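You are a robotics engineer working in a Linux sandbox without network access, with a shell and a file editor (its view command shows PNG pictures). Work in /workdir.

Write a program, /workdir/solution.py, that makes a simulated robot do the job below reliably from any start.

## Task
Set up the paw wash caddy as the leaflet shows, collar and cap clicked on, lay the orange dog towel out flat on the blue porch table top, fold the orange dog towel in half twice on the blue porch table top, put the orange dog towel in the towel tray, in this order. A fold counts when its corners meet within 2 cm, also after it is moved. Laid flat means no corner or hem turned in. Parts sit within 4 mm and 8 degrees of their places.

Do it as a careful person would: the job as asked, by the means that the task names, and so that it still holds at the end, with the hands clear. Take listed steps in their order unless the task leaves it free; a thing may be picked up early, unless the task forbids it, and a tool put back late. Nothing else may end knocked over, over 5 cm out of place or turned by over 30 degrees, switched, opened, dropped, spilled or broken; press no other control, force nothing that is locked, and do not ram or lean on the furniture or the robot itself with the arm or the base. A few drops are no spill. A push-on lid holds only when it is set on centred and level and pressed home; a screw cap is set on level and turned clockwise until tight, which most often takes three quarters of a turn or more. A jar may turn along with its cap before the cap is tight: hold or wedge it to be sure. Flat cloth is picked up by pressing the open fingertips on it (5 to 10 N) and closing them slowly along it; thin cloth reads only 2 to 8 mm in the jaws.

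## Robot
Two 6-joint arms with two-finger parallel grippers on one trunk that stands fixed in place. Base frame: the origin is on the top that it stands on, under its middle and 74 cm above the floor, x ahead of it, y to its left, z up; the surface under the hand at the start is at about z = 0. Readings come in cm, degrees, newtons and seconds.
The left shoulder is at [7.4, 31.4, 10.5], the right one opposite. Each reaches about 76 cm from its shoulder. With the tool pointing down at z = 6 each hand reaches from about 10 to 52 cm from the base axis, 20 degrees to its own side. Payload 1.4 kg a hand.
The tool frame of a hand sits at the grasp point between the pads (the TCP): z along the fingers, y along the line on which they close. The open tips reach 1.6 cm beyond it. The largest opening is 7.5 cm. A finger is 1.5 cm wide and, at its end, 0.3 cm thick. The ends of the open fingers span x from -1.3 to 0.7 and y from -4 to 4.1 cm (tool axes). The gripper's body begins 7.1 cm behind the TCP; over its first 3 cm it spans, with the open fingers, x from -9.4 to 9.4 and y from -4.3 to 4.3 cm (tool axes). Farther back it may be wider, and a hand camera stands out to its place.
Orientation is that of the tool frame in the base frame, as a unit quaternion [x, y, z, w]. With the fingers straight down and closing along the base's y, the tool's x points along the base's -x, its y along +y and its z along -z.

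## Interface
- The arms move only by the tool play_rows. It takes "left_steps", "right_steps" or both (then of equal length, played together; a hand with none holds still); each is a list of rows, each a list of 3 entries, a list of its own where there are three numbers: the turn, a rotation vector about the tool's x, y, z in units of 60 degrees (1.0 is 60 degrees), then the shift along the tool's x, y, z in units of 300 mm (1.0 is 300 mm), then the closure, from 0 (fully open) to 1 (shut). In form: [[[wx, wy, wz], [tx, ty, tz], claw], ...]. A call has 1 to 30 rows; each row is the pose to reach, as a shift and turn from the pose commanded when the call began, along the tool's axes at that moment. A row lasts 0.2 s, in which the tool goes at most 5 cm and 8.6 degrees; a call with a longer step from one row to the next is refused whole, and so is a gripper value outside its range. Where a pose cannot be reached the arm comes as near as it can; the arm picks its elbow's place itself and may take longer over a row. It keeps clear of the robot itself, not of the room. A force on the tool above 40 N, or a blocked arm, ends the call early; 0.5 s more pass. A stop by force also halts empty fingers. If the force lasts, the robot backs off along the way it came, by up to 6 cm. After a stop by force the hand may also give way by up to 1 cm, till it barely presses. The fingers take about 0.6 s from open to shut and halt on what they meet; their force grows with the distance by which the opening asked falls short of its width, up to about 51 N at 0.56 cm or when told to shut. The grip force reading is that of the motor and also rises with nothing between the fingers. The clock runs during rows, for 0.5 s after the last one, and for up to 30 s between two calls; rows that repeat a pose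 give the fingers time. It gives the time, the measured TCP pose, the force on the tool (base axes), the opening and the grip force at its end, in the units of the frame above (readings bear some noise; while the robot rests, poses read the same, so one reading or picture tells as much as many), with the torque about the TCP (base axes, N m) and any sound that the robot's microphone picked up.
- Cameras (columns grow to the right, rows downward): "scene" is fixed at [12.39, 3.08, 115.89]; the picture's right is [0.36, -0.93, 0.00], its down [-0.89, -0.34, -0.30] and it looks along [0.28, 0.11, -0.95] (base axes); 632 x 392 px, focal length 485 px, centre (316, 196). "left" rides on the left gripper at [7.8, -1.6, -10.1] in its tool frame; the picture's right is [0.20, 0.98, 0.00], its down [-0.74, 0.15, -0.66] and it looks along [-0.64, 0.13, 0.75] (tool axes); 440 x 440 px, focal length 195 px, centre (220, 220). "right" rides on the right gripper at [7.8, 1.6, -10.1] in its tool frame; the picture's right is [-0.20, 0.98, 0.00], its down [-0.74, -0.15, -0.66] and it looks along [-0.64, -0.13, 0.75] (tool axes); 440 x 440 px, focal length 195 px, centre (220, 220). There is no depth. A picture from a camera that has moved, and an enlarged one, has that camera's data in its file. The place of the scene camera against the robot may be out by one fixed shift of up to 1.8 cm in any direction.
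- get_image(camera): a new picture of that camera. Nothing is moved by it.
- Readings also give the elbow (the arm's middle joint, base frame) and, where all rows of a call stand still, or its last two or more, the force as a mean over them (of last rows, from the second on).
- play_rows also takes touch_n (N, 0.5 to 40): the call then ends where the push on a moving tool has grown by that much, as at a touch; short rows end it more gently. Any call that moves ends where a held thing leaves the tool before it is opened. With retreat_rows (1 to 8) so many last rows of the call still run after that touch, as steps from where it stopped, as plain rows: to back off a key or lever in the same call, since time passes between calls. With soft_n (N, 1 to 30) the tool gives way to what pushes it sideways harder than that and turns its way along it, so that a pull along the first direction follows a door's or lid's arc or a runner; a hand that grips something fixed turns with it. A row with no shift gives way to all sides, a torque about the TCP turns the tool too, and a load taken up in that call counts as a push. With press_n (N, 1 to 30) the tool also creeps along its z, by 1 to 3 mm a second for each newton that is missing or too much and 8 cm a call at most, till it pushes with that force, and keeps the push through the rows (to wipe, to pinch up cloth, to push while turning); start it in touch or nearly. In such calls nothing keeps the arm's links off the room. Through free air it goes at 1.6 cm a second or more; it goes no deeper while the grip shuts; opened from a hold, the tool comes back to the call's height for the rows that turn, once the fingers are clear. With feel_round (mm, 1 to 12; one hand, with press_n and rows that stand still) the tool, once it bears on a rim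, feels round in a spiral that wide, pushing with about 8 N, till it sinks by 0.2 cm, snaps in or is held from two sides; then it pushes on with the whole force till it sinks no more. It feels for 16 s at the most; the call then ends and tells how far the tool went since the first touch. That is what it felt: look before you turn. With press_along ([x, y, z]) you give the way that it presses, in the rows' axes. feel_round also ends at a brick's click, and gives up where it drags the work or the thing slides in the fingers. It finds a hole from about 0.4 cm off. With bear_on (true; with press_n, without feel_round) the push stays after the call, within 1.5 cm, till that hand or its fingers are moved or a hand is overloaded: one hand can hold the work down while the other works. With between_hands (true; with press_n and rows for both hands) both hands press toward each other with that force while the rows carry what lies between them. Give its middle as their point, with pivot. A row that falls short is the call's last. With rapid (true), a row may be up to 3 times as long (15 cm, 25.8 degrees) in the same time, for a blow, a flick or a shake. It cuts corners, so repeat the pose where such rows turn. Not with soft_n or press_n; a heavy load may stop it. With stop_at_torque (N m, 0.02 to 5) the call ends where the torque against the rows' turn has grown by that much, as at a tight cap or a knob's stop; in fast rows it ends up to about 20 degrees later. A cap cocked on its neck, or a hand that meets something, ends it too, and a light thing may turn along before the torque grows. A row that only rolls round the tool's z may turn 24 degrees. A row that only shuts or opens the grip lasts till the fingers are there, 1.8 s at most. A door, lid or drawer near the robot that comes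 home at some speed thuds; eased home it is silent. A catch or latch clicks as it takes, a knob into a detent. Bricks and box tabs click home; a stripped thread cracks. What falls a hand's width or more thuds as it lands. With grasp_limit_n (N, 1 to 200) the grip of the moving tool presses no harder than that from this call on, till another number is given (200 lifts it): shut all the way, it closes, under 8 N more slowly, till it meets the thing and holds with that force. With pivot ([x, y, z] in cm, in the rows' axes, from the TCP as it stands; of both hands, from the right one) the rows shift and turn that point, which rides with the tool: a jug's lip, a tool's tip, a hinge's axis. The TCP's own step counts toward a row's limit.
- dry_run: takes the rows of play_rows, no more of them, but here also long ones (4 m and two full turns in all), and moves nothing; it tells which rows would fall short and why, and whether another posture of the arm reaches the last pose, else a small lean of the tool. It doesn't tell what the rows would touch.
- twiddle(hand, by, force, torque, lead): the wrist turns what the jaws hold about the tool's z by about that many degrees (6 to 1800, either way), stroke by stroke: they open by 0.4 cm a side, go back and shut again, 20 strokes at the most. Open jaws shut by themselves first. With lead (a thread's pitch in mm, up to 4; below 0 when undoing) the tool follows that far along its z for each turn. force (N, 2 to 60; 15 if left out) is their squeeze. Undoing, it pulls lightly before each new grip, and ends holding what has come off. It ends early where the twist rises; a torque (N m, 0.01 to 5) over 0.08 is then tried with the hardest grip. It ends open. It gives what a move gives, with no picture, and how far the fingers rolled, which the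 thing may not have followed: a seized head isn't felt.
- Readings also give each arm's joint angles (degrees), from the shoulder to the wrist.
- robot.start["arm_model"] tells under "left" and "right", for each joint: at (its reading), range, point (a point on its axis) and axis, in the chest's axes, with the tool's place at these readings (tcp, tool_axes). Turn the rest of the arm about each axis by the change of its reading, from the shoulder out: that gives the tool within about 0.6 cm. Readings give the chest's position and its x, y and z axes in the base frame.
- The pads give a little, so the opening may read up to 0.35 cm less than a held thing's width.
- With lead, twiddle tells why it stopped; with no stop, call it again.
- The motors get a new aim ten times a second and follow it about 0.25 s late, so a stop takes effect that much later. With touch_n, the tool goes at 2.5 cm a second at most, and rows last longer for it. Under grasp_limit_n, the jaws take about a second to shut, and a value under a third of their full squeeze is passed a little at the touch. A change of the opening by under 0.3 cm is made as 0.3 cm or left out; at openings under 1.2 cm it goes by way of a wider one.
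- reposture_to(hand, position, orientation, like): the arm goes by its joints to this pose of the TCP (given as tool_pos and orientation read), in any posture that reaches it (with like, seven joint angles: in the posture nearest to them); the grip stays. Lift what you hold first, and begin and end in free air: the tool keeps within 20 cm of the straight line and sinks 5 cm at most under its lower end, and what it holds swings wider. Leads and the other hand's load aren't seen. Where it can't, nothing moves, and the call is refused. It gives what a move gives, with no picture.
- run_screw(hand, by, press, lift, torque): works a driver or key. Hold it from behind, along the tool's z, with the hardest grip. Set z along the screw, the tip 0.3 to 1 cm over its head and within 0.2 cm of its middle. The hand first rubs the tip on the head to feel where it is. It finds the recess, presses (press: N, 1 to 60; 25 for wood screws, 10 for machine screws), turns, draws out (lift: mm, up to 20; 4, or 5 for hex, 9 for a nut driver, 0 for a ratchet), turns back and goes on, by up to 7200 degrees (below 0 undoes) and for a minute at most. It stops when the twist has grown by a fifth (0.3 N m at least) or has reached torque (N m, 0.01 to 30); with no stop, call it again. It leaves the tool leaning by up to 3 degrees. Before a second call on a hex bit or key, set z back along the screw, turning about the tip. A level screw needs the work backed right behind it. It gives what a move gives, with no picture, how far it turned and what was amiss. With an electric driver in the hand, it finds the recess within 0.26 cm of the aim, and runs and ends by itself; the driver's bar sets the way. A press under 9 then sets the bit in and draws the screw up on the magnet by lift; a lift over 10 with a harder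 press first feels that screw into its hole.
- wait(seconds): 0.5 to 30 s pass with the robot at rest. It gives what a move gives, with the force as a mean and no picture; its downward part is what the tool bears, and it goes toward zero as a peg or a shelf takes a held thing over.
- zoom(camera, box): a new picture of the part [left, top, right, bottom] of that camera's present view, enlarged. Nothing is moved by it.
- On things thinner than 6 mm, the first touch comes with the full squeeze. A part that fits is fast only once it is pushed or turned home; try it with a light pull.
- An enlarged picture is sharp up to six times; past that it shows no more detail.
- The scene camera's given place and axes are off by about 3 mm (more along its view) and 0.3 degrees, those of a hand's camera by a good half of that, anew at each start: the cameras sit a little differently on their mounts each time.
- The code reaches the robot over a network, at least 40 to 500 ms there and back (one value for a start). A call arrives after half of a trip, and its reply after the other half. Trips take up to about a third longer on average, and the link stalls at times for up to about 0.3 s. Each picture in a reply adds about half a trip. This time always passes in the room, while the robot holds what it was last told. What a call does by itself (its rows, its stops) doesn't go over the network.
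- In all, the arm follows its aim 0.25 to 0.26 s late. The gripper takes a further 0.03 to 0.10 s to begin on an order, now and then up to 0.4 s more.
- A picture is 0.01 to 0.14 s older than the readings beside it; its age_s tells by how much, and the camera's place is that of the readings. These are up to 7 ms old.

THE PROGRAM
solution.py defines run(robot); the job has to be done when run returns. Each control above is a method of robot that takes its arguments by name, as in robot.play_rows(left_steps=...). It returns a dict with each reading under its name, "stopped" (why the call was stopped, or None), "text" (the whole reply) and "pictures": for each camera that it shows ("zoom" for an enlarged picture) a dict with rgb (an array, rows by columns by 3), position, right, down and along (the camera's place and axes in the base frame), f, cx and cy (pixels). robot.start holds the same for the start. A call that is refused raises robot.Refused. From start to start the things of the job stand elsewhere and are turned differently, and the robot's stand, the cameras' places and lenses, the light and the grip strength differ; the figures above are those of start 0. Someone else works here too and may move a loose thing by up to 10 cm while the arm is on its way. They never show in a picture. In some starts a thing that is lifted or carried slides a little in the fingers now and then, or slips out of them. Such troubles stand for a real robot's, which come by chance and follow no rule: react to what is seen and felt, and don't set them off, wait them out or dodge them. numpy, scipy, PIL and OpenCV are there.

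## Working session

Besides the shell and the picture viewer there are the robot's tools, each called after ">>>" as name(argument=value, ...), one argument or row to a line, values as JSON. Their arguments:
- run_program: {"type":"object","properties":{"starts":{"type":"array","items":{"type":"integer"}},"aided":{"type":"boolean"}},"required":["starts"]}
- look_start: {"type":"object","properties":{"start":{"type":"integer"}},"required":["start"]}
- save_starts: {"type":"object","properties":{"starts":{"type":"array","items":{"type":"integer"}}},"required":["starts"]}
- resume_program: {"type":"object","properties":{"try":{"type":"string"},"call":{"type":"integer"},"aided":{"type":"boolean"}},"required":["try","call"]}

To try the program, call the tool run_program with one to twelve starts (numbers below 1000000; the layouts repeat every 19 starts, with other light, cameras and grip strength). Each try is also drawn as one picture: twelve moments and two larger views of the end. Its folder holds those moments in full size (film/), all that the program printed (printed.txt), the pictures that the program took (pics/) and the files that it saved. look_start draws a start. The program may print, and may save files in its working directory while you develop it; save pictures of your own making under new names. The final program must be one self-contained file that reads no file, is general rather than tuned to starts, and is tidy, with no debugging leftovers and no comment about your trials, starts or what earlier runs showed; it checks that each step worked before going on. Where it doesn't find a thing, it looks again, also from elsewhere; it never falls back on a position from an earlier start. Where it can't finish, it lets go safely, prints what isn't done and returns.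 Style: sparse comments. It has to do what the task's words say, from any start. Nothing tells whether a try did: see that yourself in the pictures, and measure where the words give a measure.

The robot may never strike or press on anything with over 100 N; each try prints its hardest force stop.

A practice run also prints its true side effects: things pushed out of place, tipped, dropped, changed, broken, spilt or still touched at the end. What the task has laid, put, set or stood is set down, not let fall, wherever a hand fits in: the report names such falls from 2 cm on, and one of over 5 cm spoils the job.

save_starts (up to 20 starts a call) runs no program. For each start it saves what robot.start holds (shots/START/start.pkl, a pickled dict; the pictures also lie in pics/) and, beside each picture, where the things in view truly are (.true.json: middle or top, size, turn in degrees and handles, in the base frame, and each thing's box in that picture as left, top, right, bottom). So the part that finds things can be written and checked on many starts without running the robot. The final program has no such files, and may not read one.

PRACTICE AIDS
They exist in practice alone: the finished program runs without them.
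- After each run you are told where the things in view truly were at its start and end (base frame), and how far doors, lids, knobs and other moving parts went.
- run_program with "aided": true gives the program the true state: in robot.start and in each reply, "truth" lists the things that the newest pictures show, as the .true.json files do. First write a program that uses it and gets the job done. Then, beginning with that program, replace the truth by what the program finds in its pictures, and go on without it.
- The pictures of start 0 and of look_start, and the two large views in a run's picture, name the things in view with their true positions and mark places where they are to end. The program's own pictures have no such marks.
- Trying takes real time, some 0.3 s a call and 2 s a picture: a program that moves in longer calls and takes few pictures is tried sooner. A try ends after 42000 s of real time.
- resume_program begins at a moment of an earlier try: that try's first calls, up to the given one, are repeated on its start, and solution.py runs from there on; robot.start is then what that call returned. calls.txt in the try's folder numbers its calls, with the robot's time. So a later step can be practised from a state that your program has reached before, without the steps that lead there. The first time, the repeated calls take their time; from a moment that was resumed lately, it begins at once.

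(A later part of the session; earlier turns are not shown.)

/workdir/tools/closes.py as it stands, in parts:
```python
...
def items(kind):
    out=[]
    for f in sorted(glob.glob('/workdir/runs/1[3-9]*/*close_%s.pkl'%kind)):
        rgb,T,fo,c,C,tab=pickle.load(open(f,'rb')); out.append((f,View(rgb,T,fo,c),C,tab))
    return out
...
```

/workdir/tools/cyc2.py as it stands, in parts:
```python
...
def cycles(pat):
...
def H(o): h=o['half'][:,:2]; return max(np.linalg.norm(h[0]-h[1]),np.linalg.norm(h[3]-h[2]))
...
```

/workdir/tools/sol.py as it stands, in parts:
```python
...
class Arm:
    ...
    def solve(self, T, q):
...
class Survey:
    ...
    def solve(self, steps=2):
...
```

>>> run_program(
  starts=[166,167,168,169,170,171,172,173,174,175,176,177],
  aided=true,
)

```text
start 166: the program ran to its end; ended at 2042 s after 990 calls; force stops 0; side effects: none; picture: runs/146_start166/film.png
truly, at the start (base frame, cm): paw washer middle [35.6, 12.6, 4.1], turned 131.0 degrees; paw soap middle [24.9, 20.2, 5.0], turned 24.0 degrees; paw balm stick middle [31.7, 34.7, 3.8], turned 56.0 degrees; mud brush middle [27.9, 42.5, 3.5], turned 9.0 degrees; bristle liner middle [31.2, 25.2, 4.5], turned -180.0 degrees; splash collar middle [38.6, 48.0, 1.4], turned 14.0 degrees; balm cap middle [36.8, 21.0, 1.1], turned -3.0 degrees; orange dog towel middle [40.8, -1.5, 2.4], its own corners [[45.6, -3.1, 0.3], [50.4, 7.3, 0.3], [44.4, 0.3, 6.7], [34.9, -17.8, 2.0]], 24% lying open; blue porch table top top [57.5, 0.0, 0.0], turned -180.0 degrees; tray top [40.0, -35.0, 0.4], turned -90.0 degrees; towel tray middle [40.0, -35.0, 1.5], turned -90.0 degrees; paw wash caddy middle [50.0, 29.5, 1.5], turned -90.0 degrees
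truly, at the end (base frame, cm): paw washer middle [53.3, 32.8, 4.6], turned 146.0 degrees; paw soap middle [54.3, 25.1, 5.5], turned 17.0 degrees; paw balm stick middle [46.2, 25.2, 4.3], turned 39.0 degrees; mud brush middle [45.4, 32.7, 4.0], turned -16.0 degrees; bristle liner middle [53.3, 32.7, 5.4], turned 175.0 degrees; splash collar middle [53.3, 32.8, 8.9], turned 29.0 degrees; balm cap middle [46.2, 25.2, 7.5], turned 7.0 degrees; orange dog towel middle [36.2, -1.3, 0.4], its own corners [[22.7, 18.0, 0.8], [42.4, 19.1, 0.3], [43.2, -21.6, 0.3], [23.5, -21.8, 0.3]], 84% lying open; blue porch table top top [57.5, 0.0, 0.0], turned -180.0 degrees; tray top [40.0, -35.0, 0.4], turned -90.0 degrees; towel tray middle [40.0, -35.0, 1.5], turned -90.0 degrees; paw wash caddy middle [50.2, 29.5, 1.5], turned -90.0 degrees
Stopped: lab time is up

start 167: the program ran to its end; ended at 2188 s after 1042 calls; force stops 0; side effects: none; picture: runs/146_start167/film.png
truly, at the start (base frame, cm): paw washer middle [45.7, 15.4, 4.1], turned -65.0 degrees; paw soap middle [27.4, 25.9, 5.0], turned -28.0 degrees; paw balm stick middle [31.8, 35.3, 3.8], turned -84.0 degrees; mud brush middle [36.7, 50.0, 3.5], turned -19.0 degrees; bristle liner middle [37.2, 35.2, 4.5], turned -96.0 degrees; splash collar middle [27.7, 50.8, 1.4], turned 16.0 degrees; balm cap middle [33.3, 18.8, 1.1], turned 70.0 degrees; orange dog towel middle [45.4, -6.2, 2.0], its own corners [[48.1, -9.2, 0.3], [58.0, -3.4, 0.3], [50.1, -19.7, 0.3], [29.3, -14.8, 0.5]], 38% lying open; blue porch table top top [57.5, 0.0, 0.0], turned -180.0 degrees; tray top [40.0, -35.0, 0.4], turned -90.0 degrees; towel tray middle [40.0, -35.0, 1.5], turned -90.0 degrees; paw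 wash caddy middle [50.0, 29.5, 1.5], turned -90.0 degrees
truly, at the end (base frame, cm): paw washer middle [53.1, 33.0, 4.6], turned -40.0 degrees; paw soap middle [54.1, 25.3, 5.5], turned -54.0 degrees; paw balm stick middle [46.1, 25.3, 4.3], turned -102.0 degrees; mud brush middle [45.3, 32.9, 4.0], turned -48.0 degrees; bristle liner middle [52.9, 33.0, 5.4], turned -102.0 degrees; splash collar middle [53.1, 33.0, 8.9], turned -54.0 degrees; balm cap middle [46.1, 25.3, 7.5], turned 86.0 degrees; orange dog towel middle [33.6, 1.7, 1.2], its own corners [[34.2, -17.5, 0.8], [32.7, -16.7, 1.3], [44.1, 12.6, 0.3], [42.4, 16.9, 0.4]], 38% lying open; blue porch table top top [57.5, 0.0, 0.0], turned -180.0 degrees; tray top [40.0, -35.0, 0.4], turned -90.0 degrees; towel tray middle [40.0, -35.0, 1.5], turned -90.0 degrees; paw wash caddy middle [50.0, 29.5, 1.5], turned -90.0 degrees
Spreading the towel goes on after this: the towel slipped out of the fingers
Stopped: lab time is up

start 168: the program ran to its end; ended at 2214 s after 1079 calls; force stops 1, the hardest at 55 N; side effects: none; picture: runs/146_start168/film.png
truly, at the start (base frame, cm): paw washer middle [30.3, 20.0, 4.1], turned 67.0 degrees; paw soap middle [27.6, 36.8, 5.0], turned -40.0 degrees; paw balm stick middle [37.8, 28.5, 3.8], turned -23.0 degrees; mud brush middle [31.1, 53.1, 3.5], turned -59.0 degrees; bristle liner middle [37.7, 34.7, 4.5], turned -111.0 degrees; splash collar middle [45.2, 48.1, 1.4], turned -128.0 degrees; balm cap middle [27.7, 43.5, 1.1], turned -32.0 degrees; orange dog towel middle [36.2, -3.3, 2.3], its own corners [[39.1, -7.5, 0.3], [49.7, -2.4, 0.3], [40.7, -5.4, 5.9], [19.2, -12.7, 0.3]], 27% lying open; blue porch table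 top top [57.5, 0.0, 0.0], turned -180.0 degrees; tray top [40.0, -35.0, 0.4], turned -90.0 degrees; towel tray middle [40.0, -35.0, 1.5], turned -90.0 degrees; paw wash caddy middle [50.0, 29.5, 1.5], turned -90.0 degrees
truly, at the end (base frame, cm): paw washer middle [53.6, 32.7, 4.6], turned 90.0 degrees; paw soap middle [54.6, 25.2, 5.5], turned -83.0 degrees; paw balm stick middle [46.5, 25.0, 4.3], turned -27.0 degrees; mud brush middle [45.6, 32.7, 4.0], turned -97.0 degrees; bristle liner middle [53.6, 32.6, 5.4], turned -145.0 degrees; splash collar middle [53.6, 32.7, 8.9], turned -149.0 degrees; balm cap middle [46.5, 25.0, 7.5], turned -70.0 degrees; orange dog towel middle [34.2, 0.6, 1.7], its own corners [[39.6, -8.1, 0.3], [38.0, -5.1, 0.3], [41.6, -7.5, 1.2], [41.6, -7.8, 0.7]], 23% lying open; blue porch table top top [57.5, 0.0, 0.0], turned -180.0 degrees; tray top [40.0, -35.0, 0.4], turned -90.0 degrees; paw wash caddy middle [50.4, 29.5, 1.5], turned -89.0 degrees; towel tray middle [40.0, -35.0, 1.5], turned -90.0 degrees
Spreading the towel goes on after this: the towel slipped out of the fingers
Stopped: lab time is up

start 169: the program ran to its end; ended at 1988 s after 1014 calls; force stops 0; side effects: none; picture: runs/146_start169/film.png
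truly, at the start (base frame, cm): paw washer middle [47.3, 14.7, 4.1], turned -106.0 degrees; paw soap middle [22.6, 24.4, 5.0], turned -88.0 degrees; paw balm stick middle [27.7, 11.1, 3.8], turned -162.0 degrees; mud brush middle [29.0, 33.8, 3.5], turned -119.0 degrees; bristle liner middle [30.5, 26.0, 4.5], turned 25.0 degrees; splash collar middle [36.8, 48.6, 1.4], turned -166.0 degrees; balm cap middle [37.5, 13.2, 1.1], turned -142.0 degrees; orange dog towel middle [40.9, -4.5, 2.3], its own corners [[44.7, -7.5, 0.3], [53.1, 0.5, 0.3], [43.8, -4.0, 6.4], [29.0, -17.9, 0.8]], 24% lying open; blue porch table top top [57.5, 0.0, 0.0], turned -180.0 degrees; tray top [40.0, -35.0, 0.4], turned -90.0 degrees; towel tray middle [40.0, -35.0, 1.5], turned -90.0 degrees; paw wash caddy middle [50.0, 29.5, 1.5], turned -90.0 degrees; leaflet middle [79.7, 24.8, 13.3], turned -100.0 degrees
truly, at the end (base frame, cm): paw washer middle [53.1, 32.8, 4.6], turned -82.0 degrees; paw soap middle [54.1, 25.1, 5.5], turned -113.0 degrees; paw balm stick middle [46.1, 25.1, 4.3], turned -126.0 degrees; mud brush middle [45.2, 32.7, 4.0], turned -144.0 degrees; bristle liner middle [53.1, 32.7, 5.4], turned -2.0 degrees; splash collar middle [53.1, 32.8, 8.9], turned 165.0 degrees; balm cap middle [46.1, 25.1, 7.5], turned -121.0 degrees; orange dog towel middle [33.0, -6.0, 2.4], its own corners [[34.3, -17.3, 0.4], [35.8, -15.9, 1.1], [30.8, -5.7, 0.3], [30.1, -10.0, 0.3]], 20% lying open; blue porch table top top [57.5, 0.0, 0.0], turned -180.0 degrees; tray top [40.0, -35.0, 0.4], turned -90.0 degrees; paw wash caddy middle [50.0, 29.5, 1.5], turned -90.0 degrees; towel tray middle [40.0, -35.0, 1.5], turned -90.0 degrees
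Stopped: lab time is up

start 170: the program ran to its end; ended at 2039 s after 943 calls; force stops 0; side effects: none; picture: runs/146_start170/film.png
truly, at the start (base frame, cm): paw washer middle [35.3, 30.5, 4.1], turned 83.0 degrees; paw soap middle [47.7, 14.7, 5.0], turned 70.0 degrees; paw balm stick middle [26.7, 29.4, 3.8], turned -65.0 degrees; mud brush middle [46.9, 46.0, 3.5], turned 24.0 degrees; bristle liner middle [29.7, 8.1, 4.5], turned -111.0 degrees; splash collar middle [33.4, 39.4, 1.4], turned 160.0 degrees; balm cap middle [25.5, 42.9, 1.1], turned -122.0 degrees; orange dog towel middle [45.2, -5.7, 2.3], its own corners [[49.9, -9.0, 0.3], [58.1, -1.7, 0.3], [49.7, -7.5, 5.8], [30.0, -17.0, 0.5]], 26% lying open; blue porch table top top [57.5, 0.0, 0.0], turned -180.0 degrees; tray top [40.0, -35.0, 0.4], turned -90.0 degrees; towel tray middle [40.0, -35.0, 1.5], turned -90.0 degrees; paw wash caddy middle [50.0, 29.5, 1.5], turned -90.0 degrees
truly, at the end (base frame, cm): paw washer middle [53.3, 33.0, 4.6], turned 78.0 degrees; paw soap middle [54.3, 25.3, 5.5], turned 84.0 degrees; paw balm stick middle [46.2, 25.0, 4.3], turned -100.0 degrees; mud brush middle [45.5, 32.7, 4.0], turned 7.0 degrees; bristle liner middle [53.2, 32.8, 5.4], turned -64.0 degrees; splash collar middle [53.3, 33.0, 8.9], turned 145.0 degrees; balm cap middle [46.2, 25.0, 7.5], turned -172.0 degrees; orange dog towel middle [36.2, -1.0, 0.3], its own corners [[22.0, 18.7, 0.3], [47.3, 18.2, 0.3], [50.0, -21.4, 0.3], [23.3, -21.5, 0.3]], 100% lying open; blue porch table top top [57.5, 0.0, 0.0], turned -180.0 degrees; tray top [40.0, -35.0, 0.4], turned -90.0 degrees; towel tray middle [40.0, -35.0, 1.5], turned -90.0 degrees; paw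 wash caddy middle [50.2, 29.5, 1.5], turned -89.0 degrees
Spreading the towel goes on after this: the towel slipped out of the fingers
Spreading the towel goes on after this: the towel slipped out of the fingers
Stopped: lab time is up

start 171: the program ran to its end; ended at 2356 s after 1167 calls; force stops 0; side effects: none; picture: runs/146_start171/film.png
truly, at the start (base frame, cm): paw washer middle [33.2, 16.3, 4.1], turned -171.0 degrees; paw soap middle [40.1, 14.3, 5.0], turned -91.0 degrees; paw balm stick middle [25.1, 26.0, 3.8], turned -87.0 degrees; mud brush middle [35.9, 61.5, 3.5], turned -83.0 degrees; bristle liner middle [35.2, 34.5, 4.5], turned 108.0 degrees; splash collar middle [41.6, 52.7, 1.4], turned 80.0 degrees; balm cap middle [37.3, 44.9, 1.1], turned -124.0 degrees; orange dog towel middle [43.2, -6.3, 2.2], its own corners [[46.9, -9.4, 0.3], [55.0, -4.7, 0.3], [47.7, -6.1, 3.4], [32.2, -20.8, 0.3]], 28% lying open; blue porch table top top [57.5, 0.0, 0.0], turned -180.0 degrees; tray top [40.0, -35.0, 0.4], turned -90.0 degrees; towel tray middle [40.0, -35.0, 1.5], turned -90.0 degrees; paw wash caddy middle [50.0, 29.5, 1.5], turned -90.0 degrees
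truly, at the end (base frame, cm): paw washer middle [53.2, 32.8, 4.6], turned -141.0 degrees; paw soap middle [54.1, 25.2, 5.5], turned -73.0 degrees; paw balm stick middle [46.2, 25.1, 4.3], turned -116.0 degrees; mud brush middle [45.2, 32.7, 4.0], turned -126.0 degrees; bristle liner middle [53.1, 32.8, 5.4], turned 102.0 degrees; splash collar middle [53.2, 32.8, 8.9], turned 51.0 degrees; balm cap middle [46.2, 25.1, 7.5], turned -156.0 degrees; orange dog towel middle [31.4, 8.8, 1.2], its own corners [[39.1, -0.2, 2.1], [37.4, -0.7, 2.8], [38.6, -0.3, 0.3], [38.3, -1.0, 1.3]], 26% lying open; blue porch table top top [57.5, 0.0, 0.0], turned -180.0 degrees; tray top [40.0, -35.0, 0.4], turned -90.0 degrees; towel tray middle [40.0, -35.0, 1.5], turned -90.0 degrees; paw wash caddy middle [50.0, 29.5, 1.5], turned -90.0 degrees
Fitting the soap goes on after this: the left hand was stopped on its way: stopped in row 5 (left hand): the held thing left the tool; the commanded pose is now the measured one
Stopped: lab time is up

start 172: the program ran to its end; ended at 2040 s after 1052 calls; force stops 0; side effects: none; picture: runs/146_start172/film.png
truly, at the start (base frame, cm): paw washer middle [35.4, 25.7, 4.1], turned -41.0 degrees; paw soap middle [37.3, 17.8, 5.0], turned -82.0 degrees; paw balm stick middle [24.9, 28.3, 3.8], turned 156.0 degrees; mud brush middle [42.4, 42.4, 3.5], turned 105.0 degrees; bristle liner middle [32.1, 35.5, 4.5], turned -106.0 degrees; splash collar middle [28.6, 49.1, 1.4], turned -148.0 degrees; balm cap middle [42.7, 52.8, 1.1], turned -133.0 degrees; orange dog towel middle [42.1, -5.3, 2.3], its own corners [[46.0, -7.9, 0.3], [51.5, 2.0, 0.3], [47.5, -4.9, 6.5], [37.0, -19.8, 0.5]], 25% lying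 open; blue porch table top top [57.5, 0.0, 0.0], turned -180.0 degrees; tray top [40.0, -35.0, 0.4], turned -90.0 degrees; towel tray middle [40.0, -35.0, 1.5], turned -90.0 degrees; paw wash caddy middle [50.0, 29.5, 1.5], turned -90.0 degrees
truly, at the end (base frame, cm): paw washer middle [54.0, 33.1, 4.6], turned 21.0 degrees; paw soap middle [55.0, 25.6, 5.5], turned -68.0 degrees; paw balm stick middle [47.0, 25.1, 4.3], turned 109.0 degrees; mud brush middle [46.1, 32.9, 4.0], turned 86.0 degrees; bristle liner middle [53.9, 33.2, 5.4], turned -107.0 degrees; splash collar middle [54.0, 33.1, 8.9], turned 175.0 degrees; balm cap middle [47.0, 25.1, 7.5], turned -174.0 degrees; orange dog towel middle [39.1, -2.0, 0.3], its own corners [[26.5, 18.8, 0.3], [52.8, 17.9, 0.3], [53.5, -21.9, 0.3], [26.6, -22.7, 0.3]], 96% lying open; blue porch table top top [57.5, 0.0, 0.0], turned -180.0 degrees; tray top [40.0, -35.0, 0.4], turned -90.0 degrees; paw wash caddy middle [50.9, 29.7, 1.5], turned -89.0 degrees; towel tray middle [40.0, -35.0, 1.5], turned -90.0 degrees; leaflet middle [72.4, 24.0, 13.3], turned -96.0 degrees
Spreading the towel goes on after this: a hand was stopped: out of reach
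Stopped: lab time is up

start 173: the program ran to its end; ended at 2133 s after 1040 calls; force stops 0; side effects: none; picture: runs/146_start173/film.png
truly, at the start (base frame, cm): paw washer middle [25.9, 12.1, 4.1], turned 2.0 degrees; paw soap middle [31.5, 32.7, 5.0], turned 131.0 degrees; paw balm stick middle [37.3, 16.5, 3.8], turned 30.0 degrees; mud brush middle [45.9, 17.1, 3.5], turned 145.0 degrees; bristle liner middle [24.3, 31.6, 4.5], turned 85.0 degrees; splash collar middle [53.5, 45.2, 1.4], turned 125.0 degrees; balm cap middle [40.5, 58.3, 1.1], turned -74.0 degrees; orange dog towel middle [39.3, -4.0, 2.3], its own corners [[42.2, -6.6, 0.4], [51.3, -1.4, 0.3], [44.8, -5.9, 2.0], [25.8, -17.2, 1.2]], 27% lying open; blue porch table top top [57.5, 0.0, 0.0], turned -180.0 degrees; tray top [40.0, -35.0, 0.4], turned -90.0 degrees; towel tray middle [40.0, -35.0, 1.5], turned -90.0 degrees; paw wash caddy middle [50.0, 29.5, 1.5], turned -90.0 degrees
truly, at the end (base frame, cm): paw washer middle [53.1, 32.7, 4.6], turned 47.0 degrees; paw soap middle [54.1, 25.3, 5.5], turned 120.0 degrees; paw balm stick middle [46.0, 25.1, 4.3], turned 45.0 degrees; mud brush middle [45.4, 32.7, 4.0], turned 166.0 degrees; bristle liner middle [53.2, 32.6, 5.4], turned 45.0 degrees; splash collar middle [53.1, 32.7, 8.9], turned 111.0 degrees; balm cap middle [46.0, 25.1, 7.5], turned -119.0 degrees; orange dog towel middle [40.0, -34.4, 2.2], its own corners [[31.2, -40.4, 2.9], [30.6, -40.1, 2.4], [31.3, -41.2, 1.4], [32.9, -37.7, 0.6]], 23% lying open; blue porch table top top [57.5, 0.0, 0.0], turned -180.0 degrees; tray top [40.0, -35.0, 0.4], turned -90.0 degrees; paw wash caddy middle [50.0, 29.5, 1.5], turned -90.0 degrees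; towel tray middle [40.0, -35.0, 1.5], turned -90.0 degrees
Spreading the towel goes on after this: the towel slipped out of the fingers
Spreading the towel goes on after this: the towel slipped out of the fingers
Spreading the towel goes on after this: the fingers missed the towel
Stopped: lab time is up

start 174: the program ran to its end; ended at 2544 s after 1115 calls; force stops 0; side effects: none; picture: runs/146_start174/film.png
truly, at the start (base frame, cm): paw washer middle [35.2, 34.6, 4.1], turned 52.0 degrees; paw soap middle [30.8, 25.4, 5.0], turned -177.0 degrees; paw balm stick middle [34.9, 18.6, 3.8], turned -42.0 degrees; mud brush middle [26.9, 38.0, 3.5], turned 85.0 degrees; bristle liner middle [37.3, 10.0, 4.5], turned -123.0 degrees; splash collar middle [43.3, 43.8, 1.4], turned 8.0 degrees; balm cap middle [27.6, 30.7, 1.1], turned -114.0 degrees; orange dog towel middle [45.0, -1.4, 2.2], its own corners [[47.9, -4.6, 0.3], [57.4, 1.2, 0.3], [49.7, -1.9, 4.3], [31.8, -15.3, 1.2]], 28% lying open; blue porch table top top [57.5, 0.0, 0.0], turned -180.0 degrees; tray top [40.0, -35.0, 0.4], turned -90.0 degrees; towel tray middle [40.0, -35.0, 1.5], turned -90.0 degrees; paw wash caddy middle [50.0, 29.5, 1.5], turned -90.0 degrees; leaflet middle [74.1, 29.0, 13.3], turned -87.0 degrees
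truly, at the end (base frame, cm): paw washer middle [53.2, 32.9, 4.6], turned 47.0 degrees; paw soap middle [54.2, 25.1, 5.5], turned -173.0 degrees; paw balm stick middle [45.9, 25.2, 4.3], turned -28.0 degrees; mud brush middle [45.3, 32.8, 4.0], turned 49.0 degrees; bristle liner middle [53.1, 32.9, 5.4], turned -88.0 degrees; splash collar middle [53.2, 32.9, 8.9], turned -8.0 degrees; balm cap middle [45.9, 25.2, 7.5], turned -134.0 degrees; orange dog towel middle [39.7, -2.6, 0.4], its own corners [[54.9, 16.0, 0.3], [28.2, 19.0, 0.3], [25.5, -22.5, 0.3], [48.9, -14.1, 0.3]], 94% lying open; blue porch table top top [57.5, 0.0, 0.0], turned -180.0 degrees; tray top [40.0, -35.0, 0.4], turned -90.0 degrees; paw wash caddy middle [50.0, 29.5, 1.5], turned -90.0 degrees; towel tray middle [40.0, -35.0, 1.5], turned -90.0 degrees; leaflet middle [74.1, 29.0, 13.3], turned -87.0 degrees
Spreading the towel goes on after this: the fingers missed the towel
Spreading the towel goes on after this: a hand was stopped: out of reach
Stopped: lab time is up

start 175: the program ran to its end; ended at 2389 s after 1136 calls; force stops 0; side effects: none; picture: runs/146_start175/film.png
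truly, at the start (base frame, cm): paw washer middle [32.0, 25.2, 4.1], turned -89.0 degrees; paw soap middle [32.0, 7.6, 5.0], turned -179.0 degrees; paw balm stick middle [43.2, 9.4, 3.8], turned -41.0 degrees; mud brush middle [32.2, 38.1, 3.5], turned -168.0 degrees; bristle liner middle [34.8, 32.0, 4.5], turned 176.0 degrees; splash collar middle [45.3, 48.6, 1.4], turned -81.0 degrees; balm cap middle [38.2, 41.3, 1.1], turned 52.0 degrees; orange dog towel middle [47.0, 2.2, 2.3], its own corners [[51.4, -0.2, 0.3], [57.6, 9.7, 0.3], [50.7, 2.9, 4.2], [37.4, -12.6, 2.9]], 27% lying open; blue porch table top top [57.5, 0.0, 0.0], turned -180.0 degrees; tray top [40.0, -35.0, 0.4], turned -90.0 degrees; towel tray middle [40.0, -35.0, 1.5], turned -90.0 degrees; paw wash caddy middle [50.0, 29.5, 1.5], turned -90.0 degrees; leaflet middle [72.4, 21.9, 13.3], turned -89.0 degrees
truly, at the end (base frame, cm): paw washer middle [53.0, 33.8, 4.6], turned -131.0 degrees; paw soap middle [54.2, 26.3, 5.5], turned -152.0 degrees; paw balm stick middle [46.0, 26.0, 4.3], turned -92.0 degrees; mud brush middle [45.2, 33.6, 4.0], turned -180.0 degrees; bristle liner middle [53.2, 33.8, 5.4], turned 178.0 degrees; splash collar middle [53.0, 33.8, 8.9], turned -101.0 degrees; balm cap middle [46.0, 26.0, 7.5], turned 28.0 degrees; orange dog towel middle [41.3, 0.9, 1.5], its own corners [[41.4, -1.7, 0.3], [41.4, 0.1, 0.3], [28.6, -11.9, 0.3], [36.0, 2.7, 0.3]], 33% lying open; blue porch table top top [57.5, 0.0, 0.0], turned -180.0 degrees; tray top [40.0, -35.0, 0.4], turned -90.0 degrees; towel tray middle [40.0, -35.0, 1.5], turned -90.0 degrees; paw wash caddy middle [50.0, 30.6, 1.5], turned -88.0 degrees
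Stopped: lab time is up

start 176: the program ran to its end; ended at 2213 s after 1016 calls; force stops 0; side effects: none; picture: runs/146_start176/film.png
truly, at the start (base frame, cm): paw washer middle [45.1, 16.4, 4.1], turned 170.0 degrees; paw soap middle [25.8, 9.4, 5.0], turned -90.0 degrees; paw balm stick middle [34.1, 25.6, 3.8], turned -173.0 degrees; mud brush middle [22.5, 56.5, 3.5], turned 172.0 degrees; bristle liner middle [36.5, 13.9, 4.5], turned 174.0 degrees; splash collar middle [41.2, 45.6, 1.4], turned -108.0 degrees; balm cap middle [27.9, 33.3, 1.1], turned 99.0 degrees; orange dog towel middle [41.3, 0.7, 2.2], its own corners [[44.5, -2.1, 0.6], [53.6, 2.4, 0.3], [45.4, -0.1, 3.0], [29.4, -13.2, 1.2]], 28% lying open; blue porch table top top [52.5, 0.0, 0.0], turned -180.0 degrees; tray top [35.0, -35.0, 0.4], turned -90.0 degrees; paw wash caddy middle [45.0, 29.5, 1.5], turned -90.0 degrees; towel tray middle [35.0, -35.0, 1.5], turned -90.0 degrees; leaflet middle [69.8, 22.8, 13.3], turned -75.0 degrees
truly, at the end (base frame, cm): paw washer middle [48.1, 32.8, 4.6], turned -166.0 degrees; paw soap middle [48.9, 25.4, 5.5], turned -49.0 degrees; paw balm stick middle [41.0, 25.1, 4.3], turned 180.0 degrees; mud brush middle [40.2, 32.8, 4.0], turned 118.0 degrees; bristle liner middle [48.0, 32.9, 5.4], turned -151.0 degrees; splash collar middle [48.1, 32.8, 8.9], turned -129.0 degrees; balm cap middle [41.0, 25.1, 7.5], turned 62.0 degrees; orange dog towel middle [32.1, -3.8, 0.8], its own corners [[39.8, 3.8, 1.4], [26.3, 20.0, 0.3], [50.9, -13.1, 0.6], [36.0, -22.0, 0.3]], 58% lying open; blue porch table top top [52.5, 0.0, 0.0], turned -180.0 degrees; tray top [35.0, -35.4, 0.4], turned -90.0 degrees; towel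 tray middle [35.0, -35.4, 1.5], turned -90.0 degrees; paw wash caddy middle [45.0, 29.5, 1.5], turned -90.0 degrees; leaflet middle [69.8, 22.8, 13.3], turned -75.0 degrees
Spreading the towel goes on after this: the fingers missed the towel
Spreading the towel goes on after this: the towel slipped out of the fingers
Stopped: lab time is up

start 177: the program ran to its end; ended at 1933 s after 840 calls; force stops 0; side effects: none; picture: runs/146_start177/film.png
truly, at the start (base frame, cm): paw washer middle [28.8, 6.8, 4.1], turned 82.0 degrees; paw soap middle [32.3, 22.9, 5.0], turned -176.0 degrees; paw balm stick middle [28.1, 36.0, 3.8], turned -41.0 degrees; mud brush middle [37.9, 56.8, 3.5], turned 138.0 degrees; bristle liner middle [44.8, 17.1, 4.5], turned 93.0 degrees; splash collar middle [31.0, 44.6, 1.4], turned -93.0 degrees; balm cap middle [44.1, 45.2, 1.1], turned 156.0 degrees; orange dog towel middle [43.7, -0.2, 2.2], its own corners [[48.7, -1.5, 0.3], [53.8, 6.9, 0.3], [49.3, 1.4, 2.0], [39.4, -17.4, 0.4]], 28% lying open; blue porch table top top [57.5, 0.0, 0.0], turned -180.0 degrees; tray top [40.0, -35.0, 0.4], turned -90.0 degrees; towel tray middle [40.0, -35.0, 1.5], turned -90.0 degrees; paw wash caddy middle [50.0, 29.5, 1.5], turned -90.0 degrees
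truly, at the end (base frame, cm): paw washer middle [53.0, 32.9, 4.6], turned 137.0 degrees; paw soap middle [54.1, 25.0, 5.5], turned -167.0 degrees; paw balm stick middle [45.9, 25.1, 4.3], turned -82.0 degrees; mud brush middle [45.4, 32.7, 4.0], turned 101.0 degrees; bristle liner middle [52.9, 32.9, 5.4], turned 107.0 degrees; splash collar middle [53.0, 32.9, 8.9], turned -116.0 degrees; balm cap middle [45.9, 25.1, 7.5], turned 127.0 degrees; orange dog towel middle [45.6, -0.3, 0.8], its own corners [[54.1, -23.9, 0.8], [41.6, -12.7, 0.9], [48.8, 17.3, 0.3], [28.2, 5.5, 0.3]], 57% lying open; blue porch table top top [57.5, 0.0, 0.0], turned -180.0 degrees; tray top [40.0, -35.0, 0.4], turned -90.0 degrees; paw wash caddy middle [50.0, 29.5, 1.5], turned -90.0 degrees; towel tray middle [40.0, -35.0, 1.5], turned -90.0 degrees; leaflet middle [77.1, 26.7, 13.3], turned -85.0 degrees
Stopped: lab time is up
```

```bash
cd /workdir && cat > tools/pl.py <<'E'
import sys,json,glob,numpy as np
np.set_printoptions(suppress=True,precision=1,floatmode='fixed',linewidth=250,sign='+')
def mx(c): return np.linalg.norm(c[:,None,:2]-c[:,:2],axis=2).max()
def uv(c,h):
    a=np.radians(h); v=np.array([np.cos(a),np.sin(a),0]); u=np.cross(v,[0,0,1]); return np.array(c)@np.array([u,v,[0,0,1]]).T
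def load(pat):
    out=[]
    for f in sorted(glob.glob('/workdir/runs/'+pat+'*/lab.txt')):
        for l in open(f):
            r=json.loads(l); r['run']=f[:-8]; r['B']=uv(r['before'],r['v'])[[2,3,0,1]]
            if 'after' in r: r['A']=uv(r['after'],r['v']+r.get('swing',0))[[2,3,0,1]]; d=r['A']-r['B']; r['d']=(d-d[3])[:,:2]
            out.append(r)
    return out
if __name__=='__main__':
  for r in sorted(load(sys.argv[1]),key=lambda r:(r['kind'],'swing' in r,r['force'])):
    s='%s %4d %s F%2d p%d n%d fl%d g%.2f z%.1f %s Q%.1f'%(r['run'][-3:],r['call'],r['kind'],r['force'],r['press'],r['n'],r['floor']>0,r.get('grip',0),r.get('pressed',[0]*3)[2],'h%.2f'%r['hang'] if 'hang' in r else '-    ',mx(r['B']))
    if 'A' in r: s+='>%.1f %s%s%s top%.1f'%(mx(r['A']),*r['d'][:3],r['top'])
    print(s.replace('[+','[').replace(' +',' '),r.get('fail','')[-20:])
E
python3 tools/pl.py 146
```

```text
170  512 D F 8 p1 n0 fl0 g1.15 z1.2 -     Q1.7>1.6 [-0.1 0.2][-0.3 0.2][0.1 0.1] top3.7 
173  983 D F 8 p0 n3 fl0 g1.03 z1.3 -     Q1.4>1.6 [-0.0 -0.3][-0.0 -0.3][-0.1 -0.3] top3.7 
174  958 D F 8 p0 n3 fl0 g1.13 z1.3 -     Q1.8>1.6 [0.0 0.1][-0.2 -0.1][-0.1 0.2] top3.5 
177  594 D F 8 p1 n2 fl0 g1.01 z1.2 -     Q1.8>1.7 [0.3 -0.1][0.3 -0.0][0.1 0.2] top3.6 
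167  927 D F14 p0 n1 fl0 g0.97 z0.9 -     Q2.4>2.3 [0.6 -0.1][0.2 0.1][0.0 0.1] top3.4 
169  459 D F14 p1 n1 fl0 g0.97 z0.9 -     Q0.7>1.3 [0.2 -0.5][0.3 -0.2][-0.2 0.4] top3.6 
170  557 D F14 p0 n3 fl0 g1.15 z1.1 -     Q1.9>2.7 [-0.4 -0.8][-0.4 -0.8][-0.2 -0.5] top3.9 
171  521 D F14 p1 n0 fl0 g1.08 z1.2 -     Q2.1>1.5 [-0.5 0.3][-0.5 0.2][-0.5 0.3] top4.3 
171 1090 D F14 p0 n4 fl0 g1.08 z1.0 -     Q1.2>1.5 [0.1 -0.2][-0.1 -0.3][0.4 0.2] top3.6 
172  626 D F14 p1 n0 fl0 g1.02 z0.9 -     Q1.6>1.3 [-0.1 -0.1][-0.1 0.1][-0.3 0.2] top3.6 
172  871 D F14 p0 n0 fl0 g1.07 z1.0 -     Q1.5>1.7 [-0.3 -0.3][-0.2 -0.4][-0.1 -0.1] top3.6 
172  901 D F14 p1 n2 fl0 g1.02 z0.9 -     Q1.9>2.3 [0.0 -0.7][0.1 -0.6][0.0 -0.4] top3.4 
174  558 D F14 p1 n0 fl0 g1.01 z1.1 -     Q2.4>2.2 [-0.5 -0.3][-0.2 -0.3][-0.4 -0.3] top4.0 
174  935 D F14 p0 n2 fl0 g1.01 z1.1 -     Q1.8>1.8 [0.1 -0.4][0.2 -0.3][-0.0 0.0] top3.5 
176  485 D F14 p1 n0 fl0 g1.17 z1.1 -     Q1.8>1.8 [0.0 0.0][0.1 0.2][0.2 0.2] top5.1 
177  656 D F14 p1 n6 fl0 g1.06 z1.2 -     Q1.0>1.2 [0.1 -0.3][0.1 -0.2][-0.1 -0.2] top3.7 
171  536 D F20 p0 n1 fl0 g1.18 z1.1 -     Q1.5>1.2 [-0.2 -0.2][-0.2 0.0][-0.3 0.1] top4.5 
171 1120 D F20 p0 n6 fl0 g1.27 z1.1 -     Q1.4>1.2 [0.1 -0.0][0.0 0.0][-0.2 0.2] top3.3 
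172  641 D F20 p0 n1 fl0 g1.07 z0.8 -     Q1.3>0.9 [-0.1 0.2][-0.1 0.2][-0.2 0.4] top3.5 
173  936 D F20 p0 n0 fl0 g1.06 z1.0 -     Q2.0>2.1 [0.1 0.2][0.1 0.3][0.0 0.4] top3.7 
177  561 D F20 p0 n0 fl0 g0.95 z1.0 -     Q1.6>2.0 [-0.1 -0.7][0.1 -0.6][0.0 -0.7] top4.0 
166  685 D F14 p0 n1 fl1 g1.60 z1.3 h1.54 Q2.1>2.4 [-0.5 -1.5][-0.2 -0.9][0.2 0.2] top3.4 
172  942 D F14 p0 n4 fl1 g2.25 z1.3 h2.12 Q2.6>4.8 [-2.6 -0.6][-0.9 -0.4][-0.7 -0.2] top4.8 
167  992 D F20 p1 n4 fl1 g1.45 z0.8 h1.38 Q2.9>11.8 [-6.8 6.8][-0.8 0.3][-0.8 0.2] top4.6 
171  554 D F20 p0 n3 fl0 g1.30 z1.1 h1.27 Q1.2>7.5 [-1.8 6.6][-0.4 0.3][0.1 0.1] top4.5 
169  474 U F14 p0 n2 fl0 g1.16 z0.9 -     Q1.3>0.9 [0.0 -0.0][-0.2 -0.0][0.3 -0.3] top3.7 
173  658 U F14 p1 n0 fl0 g1.18 z1.1 -     Q1.5>1.7 [-0.9 -0.2][-1.1 -0.1][-0.8 -0.3] top3.4 
171 1135 U F20 p1 n7 fl0 g1.27 z1.0 -     Q1.2>1.6 [0.5 -0.2][0.4 -0.3][0.4 -0.1] top3.2 
174  579 U F20 p1 n1 fl0 g1.24 z0.7 -     Q2.2>1.6 [-0.4 0.5][-0.6 0.3][-1.0 0.3] top3.5 
168 1057 U F 8 p1 n1 fl1 g1.73 z1.5 h1.70 Q3.4>4.5 [-1.8 0.1][-0.9 -0.5][-0.2 0.1] top4.6 
173 1013 U F 8 p1 n5 fl0 g1.56 z1.3 h1.52 Q1.3>3.8 [-3.6 2.6][0.4 0.4][-0.1 0.3] top4.5 
176  950 U F 8 p1 n0 fl0 g1.64 z1.2 h1.52 Q1.6>8.3 [-9.3 0.3][-2.1 -0.6][-1.8 -0.7] top4.2 
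177  686 U F 8 p0 n8 fl0 g1.47 z1.3 h1.39 Q1.6>1.9 [-0.9 1.0][-0.3 0.3][-0.1 0.1] top5.2 
177  754 U F 8 p1 n11 fl1 g1.89 z1.3 h1.87 Q1.9>2.9 [-0.9 -0.6][-0.2 0.1][-0.1 -0.0] top5.0 
168  535 U F14 p1 n1 fl0 g1.66 z1.3 h1.61 Q1.0>3.5 [-2.1 2.1][-0.6 0.3][-0.6 -0.2] top4.7 
168  730 U F14 p1 n0 fl0 g1.58 z1.3 h1.54 Q1.7>8.1 [-7.8 2.7][-0.0 0.8][-0.3 0.8] top4.6 
169  489 U F14 p1 n3 fl0 g1.35 z0.9 h1.32 Q0.9>12.4 [ -6.5 10.8][-0.2 0.0][0.0 0.3] top5.3 
170  572 U F14 p1 n4 fl0 g1.48 z1.1 h1.42 Q2.7>3.0 [-0.4 1.1][-0.7 0.6][-0.5 0.1] top5.2 
172  656 U F14 p1 n2 fl0 g1.32 z0.9 h1.30 Q0.9>17.4 [ -6.3 16.8][0.0 2.2][0.1 1.4] top4.9 
172  916 U F14 p0 n3 fl0 g1.90 z1.0 h1.88 Q2.3>2.6 [-0.3 3.2][-0.5 1.0][-0.4 0.5] top4.7 
173  676 U F14 p0 n1 fl0 g1.48 z1.1 h1.41 Q1.7>2.6 [-0.4 1.3][-0.1 0.1][-0.6 -0.3] top4.8 
166  727 U F20 p0 n3 fl1 g1.74 z1.3 h1.71 Q2.2>2.5 [2.5 2.3][0.1 0.4][0.2 0.5] top5.0 
167  648 U F20 p1 n0 fl0 g1.78 z0.7 h1.60 Q1.8>7.3 [-7.3 3.8][-0.6 0.6][-0.5 1.1] top4.5 
167  942 U F20 p0 n2 fl0 g1.46 z0.7 h1.40 Q2.3>3.0 [-2.0 2.6][-1.5 0.3][-0.8 0.1] top4.3 
168 1029 U F20 p1 n0 fl0 g1.61 z1.3 h1.46 Q1.6>3.4 [-2.6 2.8][-1.5 0.9][-0.6 0.9] top3.9 
169  722 U F20 p1 n1 fl0 g1.51 z0.9 h1.43 Q2.0>6.1 [-5.3 2.0][-0.8 -0.1][-0.0 0.2] top4.8 
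175  542 U F20 p1 n2 fl0 g1.32 z1.0 h1.27 Q2.5>17.0 [ -6.1 15.2][-0.9 0.2][-0.5 0.5] top4.6 
172  886 V F14 p0 n1 fl0 g1.18 z1.0 -     Q1.7>1.9 [-0.3 0.2][-0.6 0.5][-0.4 0.7] top3.3 
175 1110 V F14 p1 n0 fl0 g0.00 z1.2 -     Q2.2  reach for the pleat
167  439 V F20 p0 n0 fl0 g1.66 z0.6 -     Q2.2  reach [37.  8.  4.]
166  889 V F 8 p0 n0 fl0 g1.46 z1.2 h1.40 Q1.3>8.8 [-1.3 8.6][-0.7 0.7][-0.4 0.7] top4.2 
168  870 V F 8 p1 n0 fl0 g1.58 z1.5 h1.49 Q1.7>10.0 [ 0.4 10.6][0.1 1.1][0.4 1.1] top4.5 
170  598 V F 8 p1 n5 fl1 g1.78 z1.5 h1.69 Q3.0>3.7 [-0.5 0.0][-0.6 -0.4][-0.1 -0.1] top4.6 
172  465 V F 8 p1 n0 fl0 g1.50 z1.1 h1.43 Q2.0>10.8 [ 0.2 10.9][0.2 0.8][0.6 0.8] top4.4 
176  515 V F 8 p0 n2 fl0 g1.64 z1.1 h1.56 Q1.7>3.9 [-3.2 0.9][-2.0 0.0][-1.1 0.0] top4.7 
171  694 V F14 p1 n0 fl0 g1.46 z1.1 h1.43 Q0.9>3.0 [-2.5 2.5][-1.4 0.9][-0.1 1.6] top4.1 
166  659 V F20 p1 n0 fl0 g1.60 z0.9 h1.43 Q1.7>2.1 [-2.1 0.7][-0.0 1.3][-0.5 0.8] top4.9 
166  703 V F20 p0 n2 fl0 g1.57 z1.0 h1.51 Q2.4>2.2 [0.6 -0.1][0.2 0.7][-0.2 -0.5] top3.8 
171  872 V F20 p1 n0 fl0 g1.36 z0.9 h1.24 Q1.0>3.6 [-2.9 2.2][-0.2 1.6][-0.2 0.5] top4.9 
173  703 V F20 p1 n2 fl1 g1.63 z1.0 h1.56 Q2.6>4.2 [0.5 2.9][0.1 1.7][0.3 1.2] top4.9 
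174  605 V F20 p1 n2 fl0 g1.68 z0.9 h1.60 Q1.6>4.6 [-2.3 3.1][-1.2 0.8][0.1 1.2] top4.6 
174 1006 V F20 p0 n5 fl0 g1.53 z0.8 h1.47 Q1.5>4.6 [-2.4 3.4][-1.6 -0.1][-0.5 -0.2] top4.4 
175  820 V F20 p1 n4 fl1 g2.31 z1.2 h2.23 Q1.6>4.2 [-0.9 3.4][-0.3 0.9][-0.4 0.7] top5.3 
166  745 X F 8 p1 n4 fl0 g1.20 z1.3 -     Q2.5>3.9 [-0.0 1.6][-0.1 0.9][-0.2 0.8] top3.7 
171 1058 X F 8 p0 n2 fl0 g0.96 z1.2 -     Q1.2>1.1 [-0.1 0.1][-0.1 0.0][-0.1 0.1] top3.5 
171 1075 X F 8 p0 n3 fl0 g0.90 z1.2 -     Q1.1>1.2 [0.3 -0.0][0.4 -0.0][0.1 -0.1] top3.6 
174  983 X F 8 p1 n4 fl0 g0.88 z1.1 -     Q1.6>1.5 [-0.3 0.0][-0.3 0.2][0.2 0.3] top3.4 
175  500 X F 8 p0 n0 fl0 g1.14 z1.3 -     Q2.1>2.2 [-0.0 0.3][-0.1 -0.1][-0.0 0.1] top3.5 
175  728 X F 8 p0 n0 fl0 g0.82 z1.3 -     Q2.7>2.6 [-0.4 0.1][-0.4 0.2][-0.1 0.2] top3.7 
175  770 X F 8 p0 n2 fl0 g1.04 z1.2 -     Q1.7>2.6 [-0.6 -1.0][-0.7 -1.1][-0.6 -0.7] top3.7 
176  500 X F 8 p1 n1 fl0 g0.82 z1.2 -     Q1.8>1.7 [-0.5 -0.2][-0.8 -0.1][0.1 0.4] top4.1 
177  576 X F 8 p0 n1 fl0 g0.95 z1.3 -     Q2.0>1.8 [-0.2 0.0][-0.2 0.1][-0.3 0.0] top4.0 
177  626 X F 8 p1 n4 fl0 g0.88 z1.3 -     Q1.5>1.3 [-0.5 -0.1][-0.5 -0.0][-0.3 0.3] top3.8 
167  912 X F14 p1 n0 fl0 g1.14 z0.8 -     Q2.3>2.4 [-0.8 -0.1][-0.5 0.0][-0.4 -0.1] top3.4 
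167  971 X F14 p1 n3 fl1 g1.13 z1.1 -     Q3.0>2.9 [-0.3 -0.4][-0.6 0.7][-0.4 0.6] top4.3 
170  527 X F14 p0 n1 fl0 g0.86 z1.1 -     Q1.6>1.6 [-0.4 -0.3][-0.5 0.2][-0.2 0.1] top3.9 
171 1028 X F14 p1 n0 fl0 g0.78 z1.0 -     Q1.4>1.1 [-0.8 -0.1][-0.6 -0.1][-0.4 -0.2] top3.5 
171 1150 X F14 p0 n8 fl0 g0.96 z1.0 -     Q1.6>1.8 [-0.1 0.8][-0.2 0.5][0.1 0.3] top3.4 
173  968 X F14 p0 n2 fl0 g1.06 z1.0 -     Q1.5>1.4 [-0.2 -0.1][0.0 0.0][0.0 -0.1] top3.7 
173  998 X F14 p0 n4 fl0 g0.87 z1.0 -     Q1.6>1.3 [-0.2 0.2][-0.3 0.6][-0.2 0.3] top3.7 
177  609 X F14 p0 n3 fl0 g0.99 z1.1 -     Q1.7>1.5 [-1.0 -0.5][-0.7 -0.3][-0.8 -0.3] top3.9 
177  671 X F14 p1 n7 fl0 g0.84 z1.1 -     Q1.2>1.6 [-0.6 -0.2][-0.2 0.1][0.0 0.1] top3.9 
168  518 X F20 p1 n0 fl0 g0.86 z1.2 -     Q1.1>1.0 [-0.1 -0.4][0.1 -0.3][0.0 -0.3] top4.0 
169  442 X F20 p0 n0 fl0 g0.92 z0.7 -     Q0.6>0.7 [-0.1 0.3][-0.5 -0.3][-0.2 0.3] top3.6 
169  705 X F20 p0 n0 fl0 g1.03 z0.8 -     Q2.9>2.0 [-0.9 0.4][-0.8 0.7][-0.9 0.6] top3.2 
169  894 X F20 p0 n0 fl0 g0.84 z0.7 -     Q3.2>3.7 [-0.3 -0.6][-0.2 -0.5][0.3 -0.5] top4.1 
170  542 X F20 p0 n2 fl0 g0.94 z1.0 -     Q1.6>1.9 [-0.3 -0.1][-0.4 -0.1][-0.3 -0.0] top3.9 
171  551 X F20 p1 n2 fl0 g0.00 z0.0 -     Q1.2 no stance
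171 1043 X F20 p1 n1 fl0 g1.02 z1.0 -     Q1.1>1.2 [0.3 -0.0][0.1 -0.0][0.1 -0.0] top3.6 
171 1105 X F20 p1 n5 fl0 g0.87 z1.0 -     Q1.5>1.4 [-0.2 0.4][-0.2 0.3][-0.1 0.4] top3.5 
173  951 X F20 p1 n1 fl0 g1.03 z0.9 -     Q2.1>1.5 [-0.7 -0.2][-0.9 0.2][-0.9 0.3] top3.7 
174  884 X F20 p0 n0 fl0 g0.82 z0.8 -     Q2.4>2.0 [-0.1 -0.5][-0.1 -0.5][0.2 -0.1] top3.5 
174  910 X F20 p0 n1 fl0 g1.03 z0.7 -     Q2.0>1.8 [0.0 0.1][-0.2 0.0][-0.2 0.0] top3.5 
175  519 X F20 p1 n1 fl0 g1.23 z1.0 -     Q2.2>2.5 [-0.0 0.2][-0.2 -0.1][-0.2 -0.1] top3.5 
175  749 X F20 p1 n1 fl0 g0.86 z0.9 -     Q2.6>1.7 [0.3 0.9][0.3 0.9][0.4 0.9] top3.6 
177  641 X F20 p0 n5 fl0 g1.08 z0.9 -     Q1.3>1.0 [0.1 0.4][-0.1 0.4][-0.2 0.1] top3.9 
171  720 X F20 p1 n1 fl1 g1.64 z1.2 h1.52 Q3.0>3.4 [-0.8 -0.3][0.4 0.5][-0.1 -0.2] top4.3 
175  789 X F20 p1 n3 fl0 g1.29 z0.9 h1.21 Q2.6>1.6 [-0.3 1.5][1.4 1.6][1.0 1.2] top5.7 
177  708 X F20 p0 n9 fl1 g1.61 z1.2 h1.52 Q1.9>2.0 [0.0 0.1][0.1 -0.1][0.1 -0.1] top5.0 
177  728 X F20 p1 n10 fl0 g1.89 z0.9 h1.80 Q2.0>1.9 [0.2 -0.9][0.4 0.7][0.4 0.2] top5.0 
```

```bash
cd /workdir && cat > /tmp/opt2.py <<'E'
import sys; sys.path.insert(0,'/workdir/tools')
from cyc2 import *
np.set_printoptions(precision=2)
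ROT=np.array([[0,1],[-1,0]])
def parts(c): c=c[:,:2]; return np.r_[c[0]-c[1],c[3]-c[2],(c[0]+c[1]-c[2]-c[3])/2]
D={r:cycles(r) for r in('145','146')}
for r,cs in D.items():
    h=np.array([parts(o['half'])[:4] for o in cs if 'half' in o and H(o)<3]); q=np.array([parts(o['quarter']) for o in cs if 'quarter' in o and mx(o['quarter'])<4])
    print(r,len(h),'H',h.mean(0),h.std(0),'\n  ',len(q),'Q',q.mean(0),q.std(0))
cs=D['145']+D['146']
Hs=np.array([parts(o['half'])[:4] for o in cs if 'half' in o])
pq=[(parts(o['half'])[:4],parts(o['quarter']),'146_' in o['run']) for o in cs if 'quarter' in o and mx(o['quarter'])<4]
X=np.array([np.r_[h,1,k] for h,q,k in pq]); Y=np.array([q for h,q,k in pq])
B=np.linalg.lstsq(X,Y,rcond=None)[0]; RQ=Y-X@B; print('Q~H',B,RQ.std(0),sep='\n')
pt=[(parts(o['quarter']),parts(o['tray'][:,:2]@ROT)) for o in D['145'] if 'tray' in o]
ok=[p for p in pt if np.abs(p[1]-p[0]).max()<1.45]
X2=np.array([np.r_[q,1] for q,t in pt]); Y2=np.array([t-q for q,t in pt])
B2=np.linalg.solve(X2.T@X2+np.diag([6]*6+[0]),X2.T@Y2); RT=Y2-X2@B2; print('drift~Q',B2,Y2.mean(0),RT.std(0),sep='\n')
rng=np.random.default_rng(0); N=6000
h0=Hs[rng.integers(len(Hs),size=N)]; rq=RQ[rng.integers(len(RQ),size=N)]; rt=RT[rng.integers(len(RT),size=N)]*1.1
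def br(p):
    a,d,m=p[:,:2],p[:,2:4],p[:,4:]; c=np.stack([m+a/2,m-a/2,-d/2,d/2],1); return np.linalg.norm(c[:,None]-c[:,:,None],axis=3).max((1,2))
sg=lambda x,t:1/(1+np.exp((x-t)/.06))
def P(x,show=False):
    h=h0+np.r_[x[:3],0]; q=np.c_[h,np.ones(N),np.zeros(N)]@B+rq+np.r_[0,0,0,0,x[3:]]; t=q+np.c_[q,np.ones(N)]@B2+rt
    a=sg(np.maximum(np.hypot(*h[:,:2].T),np.hypot(*h[:,2:].T)),1.9); b=a*sg(br(q),1.9); c=b*sg(br(t),1.86)
    if show: print(np.array(x),'H %.2f Q %.2f T %.2f all %.2f'%(a.mean(),b.mean()/a.mean(),c.mean()/b.mean(),c.mean()))
    return c.mean()/(.5+.3*a.mean()+.4*b.mean())
from scipy.optimize import minimize
P(np.zeros(5),1); P(np.r_[0,0,0,B[5,4:]],1)
r=minimize(lambda x:-P(x),np.zeros(5),method='Powell'); P(r.x,1)
E
python3 /tmp/opt2.py
```

```text
145 81 H [+0.60 -1.41 +0.03 -0.16] [+0.64 +0.46 +0.40 +0.36] 
   52 Q [+0.19 -1.22 +0.15 -0.07 +0.35 +0.53] [+0.74 +0.69 +0.44 +0.34 +0.49 +0.37]
146 30 H [+0.41 -1.22 +0.01 -0.17] [+0.62 +0.53 +0.55 +0.28] 
   30 Q [+0.41 -1.28 +0.10 -0.15 -0.44 -0.10] [+0.88 +0.71 +0.54 +0.25 +0.52 +0.52]
Q~H
[[+1.05 +0.53 +0.14 -0.10 +0.24 -0.08]
 [-0.25 -0.74 +0.04 +0.01 +0.10 +0.29]
 [-0.04 -0.15 +0.89 +0.09 +0.22 -0.00]
 [-0.00 +0.32 +0.07 +0.86 +0.19 +0.06]
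 [-0.57 -2.35 +0.08 +0.06 +0.38 +0.95]
 [+0.24 +0.01 +0.01 -0.01 -0.76 -0.65]]
[+0.59 +0.53 +0.15 +0.08 +0.46 +0.41]
drift~Q
[[+0.05 +0.22 -0.05 +0.12 -0.16 -0.26]
 [-0.02 -0.07 +0.23 +0.36 +0.18 +0.22]
 [-0.02 +0.12 +0.09 +0.24 +0.06 -0.06]
 [-0.04 -0.16 +0.10 +0.07 +0.18 +0.06]
 [-0.09 -0.09 -0.07 +0.08 +0.05 +0.21]
 [-0.07 -0.31 -0.14 -0.18 -0.05 -0.02]
 [-0.60 -0.25 +0.13 +0.44 +0.20 +0.66]]
[-0.64 -0.25 -0.22 +0.09 -0.05 +0.40]
[+0.35 +0.54 +0.60 +0.73 +0.50 +0.63]
[+0.00 +0.00 +0.00 +0.00 +0.00] H 0.67 Q 0.61 T 0.27 all 0.11
[+0.00 +0.00 +0.00 -0.76 -0.65] H 0.67 Q 0.68 T 0.39 all 0.18
[+0.67 +0.25 -0.43 -0.42 -1.04] H 0.64 Q 0.69 T 0.51 all 0.22
```

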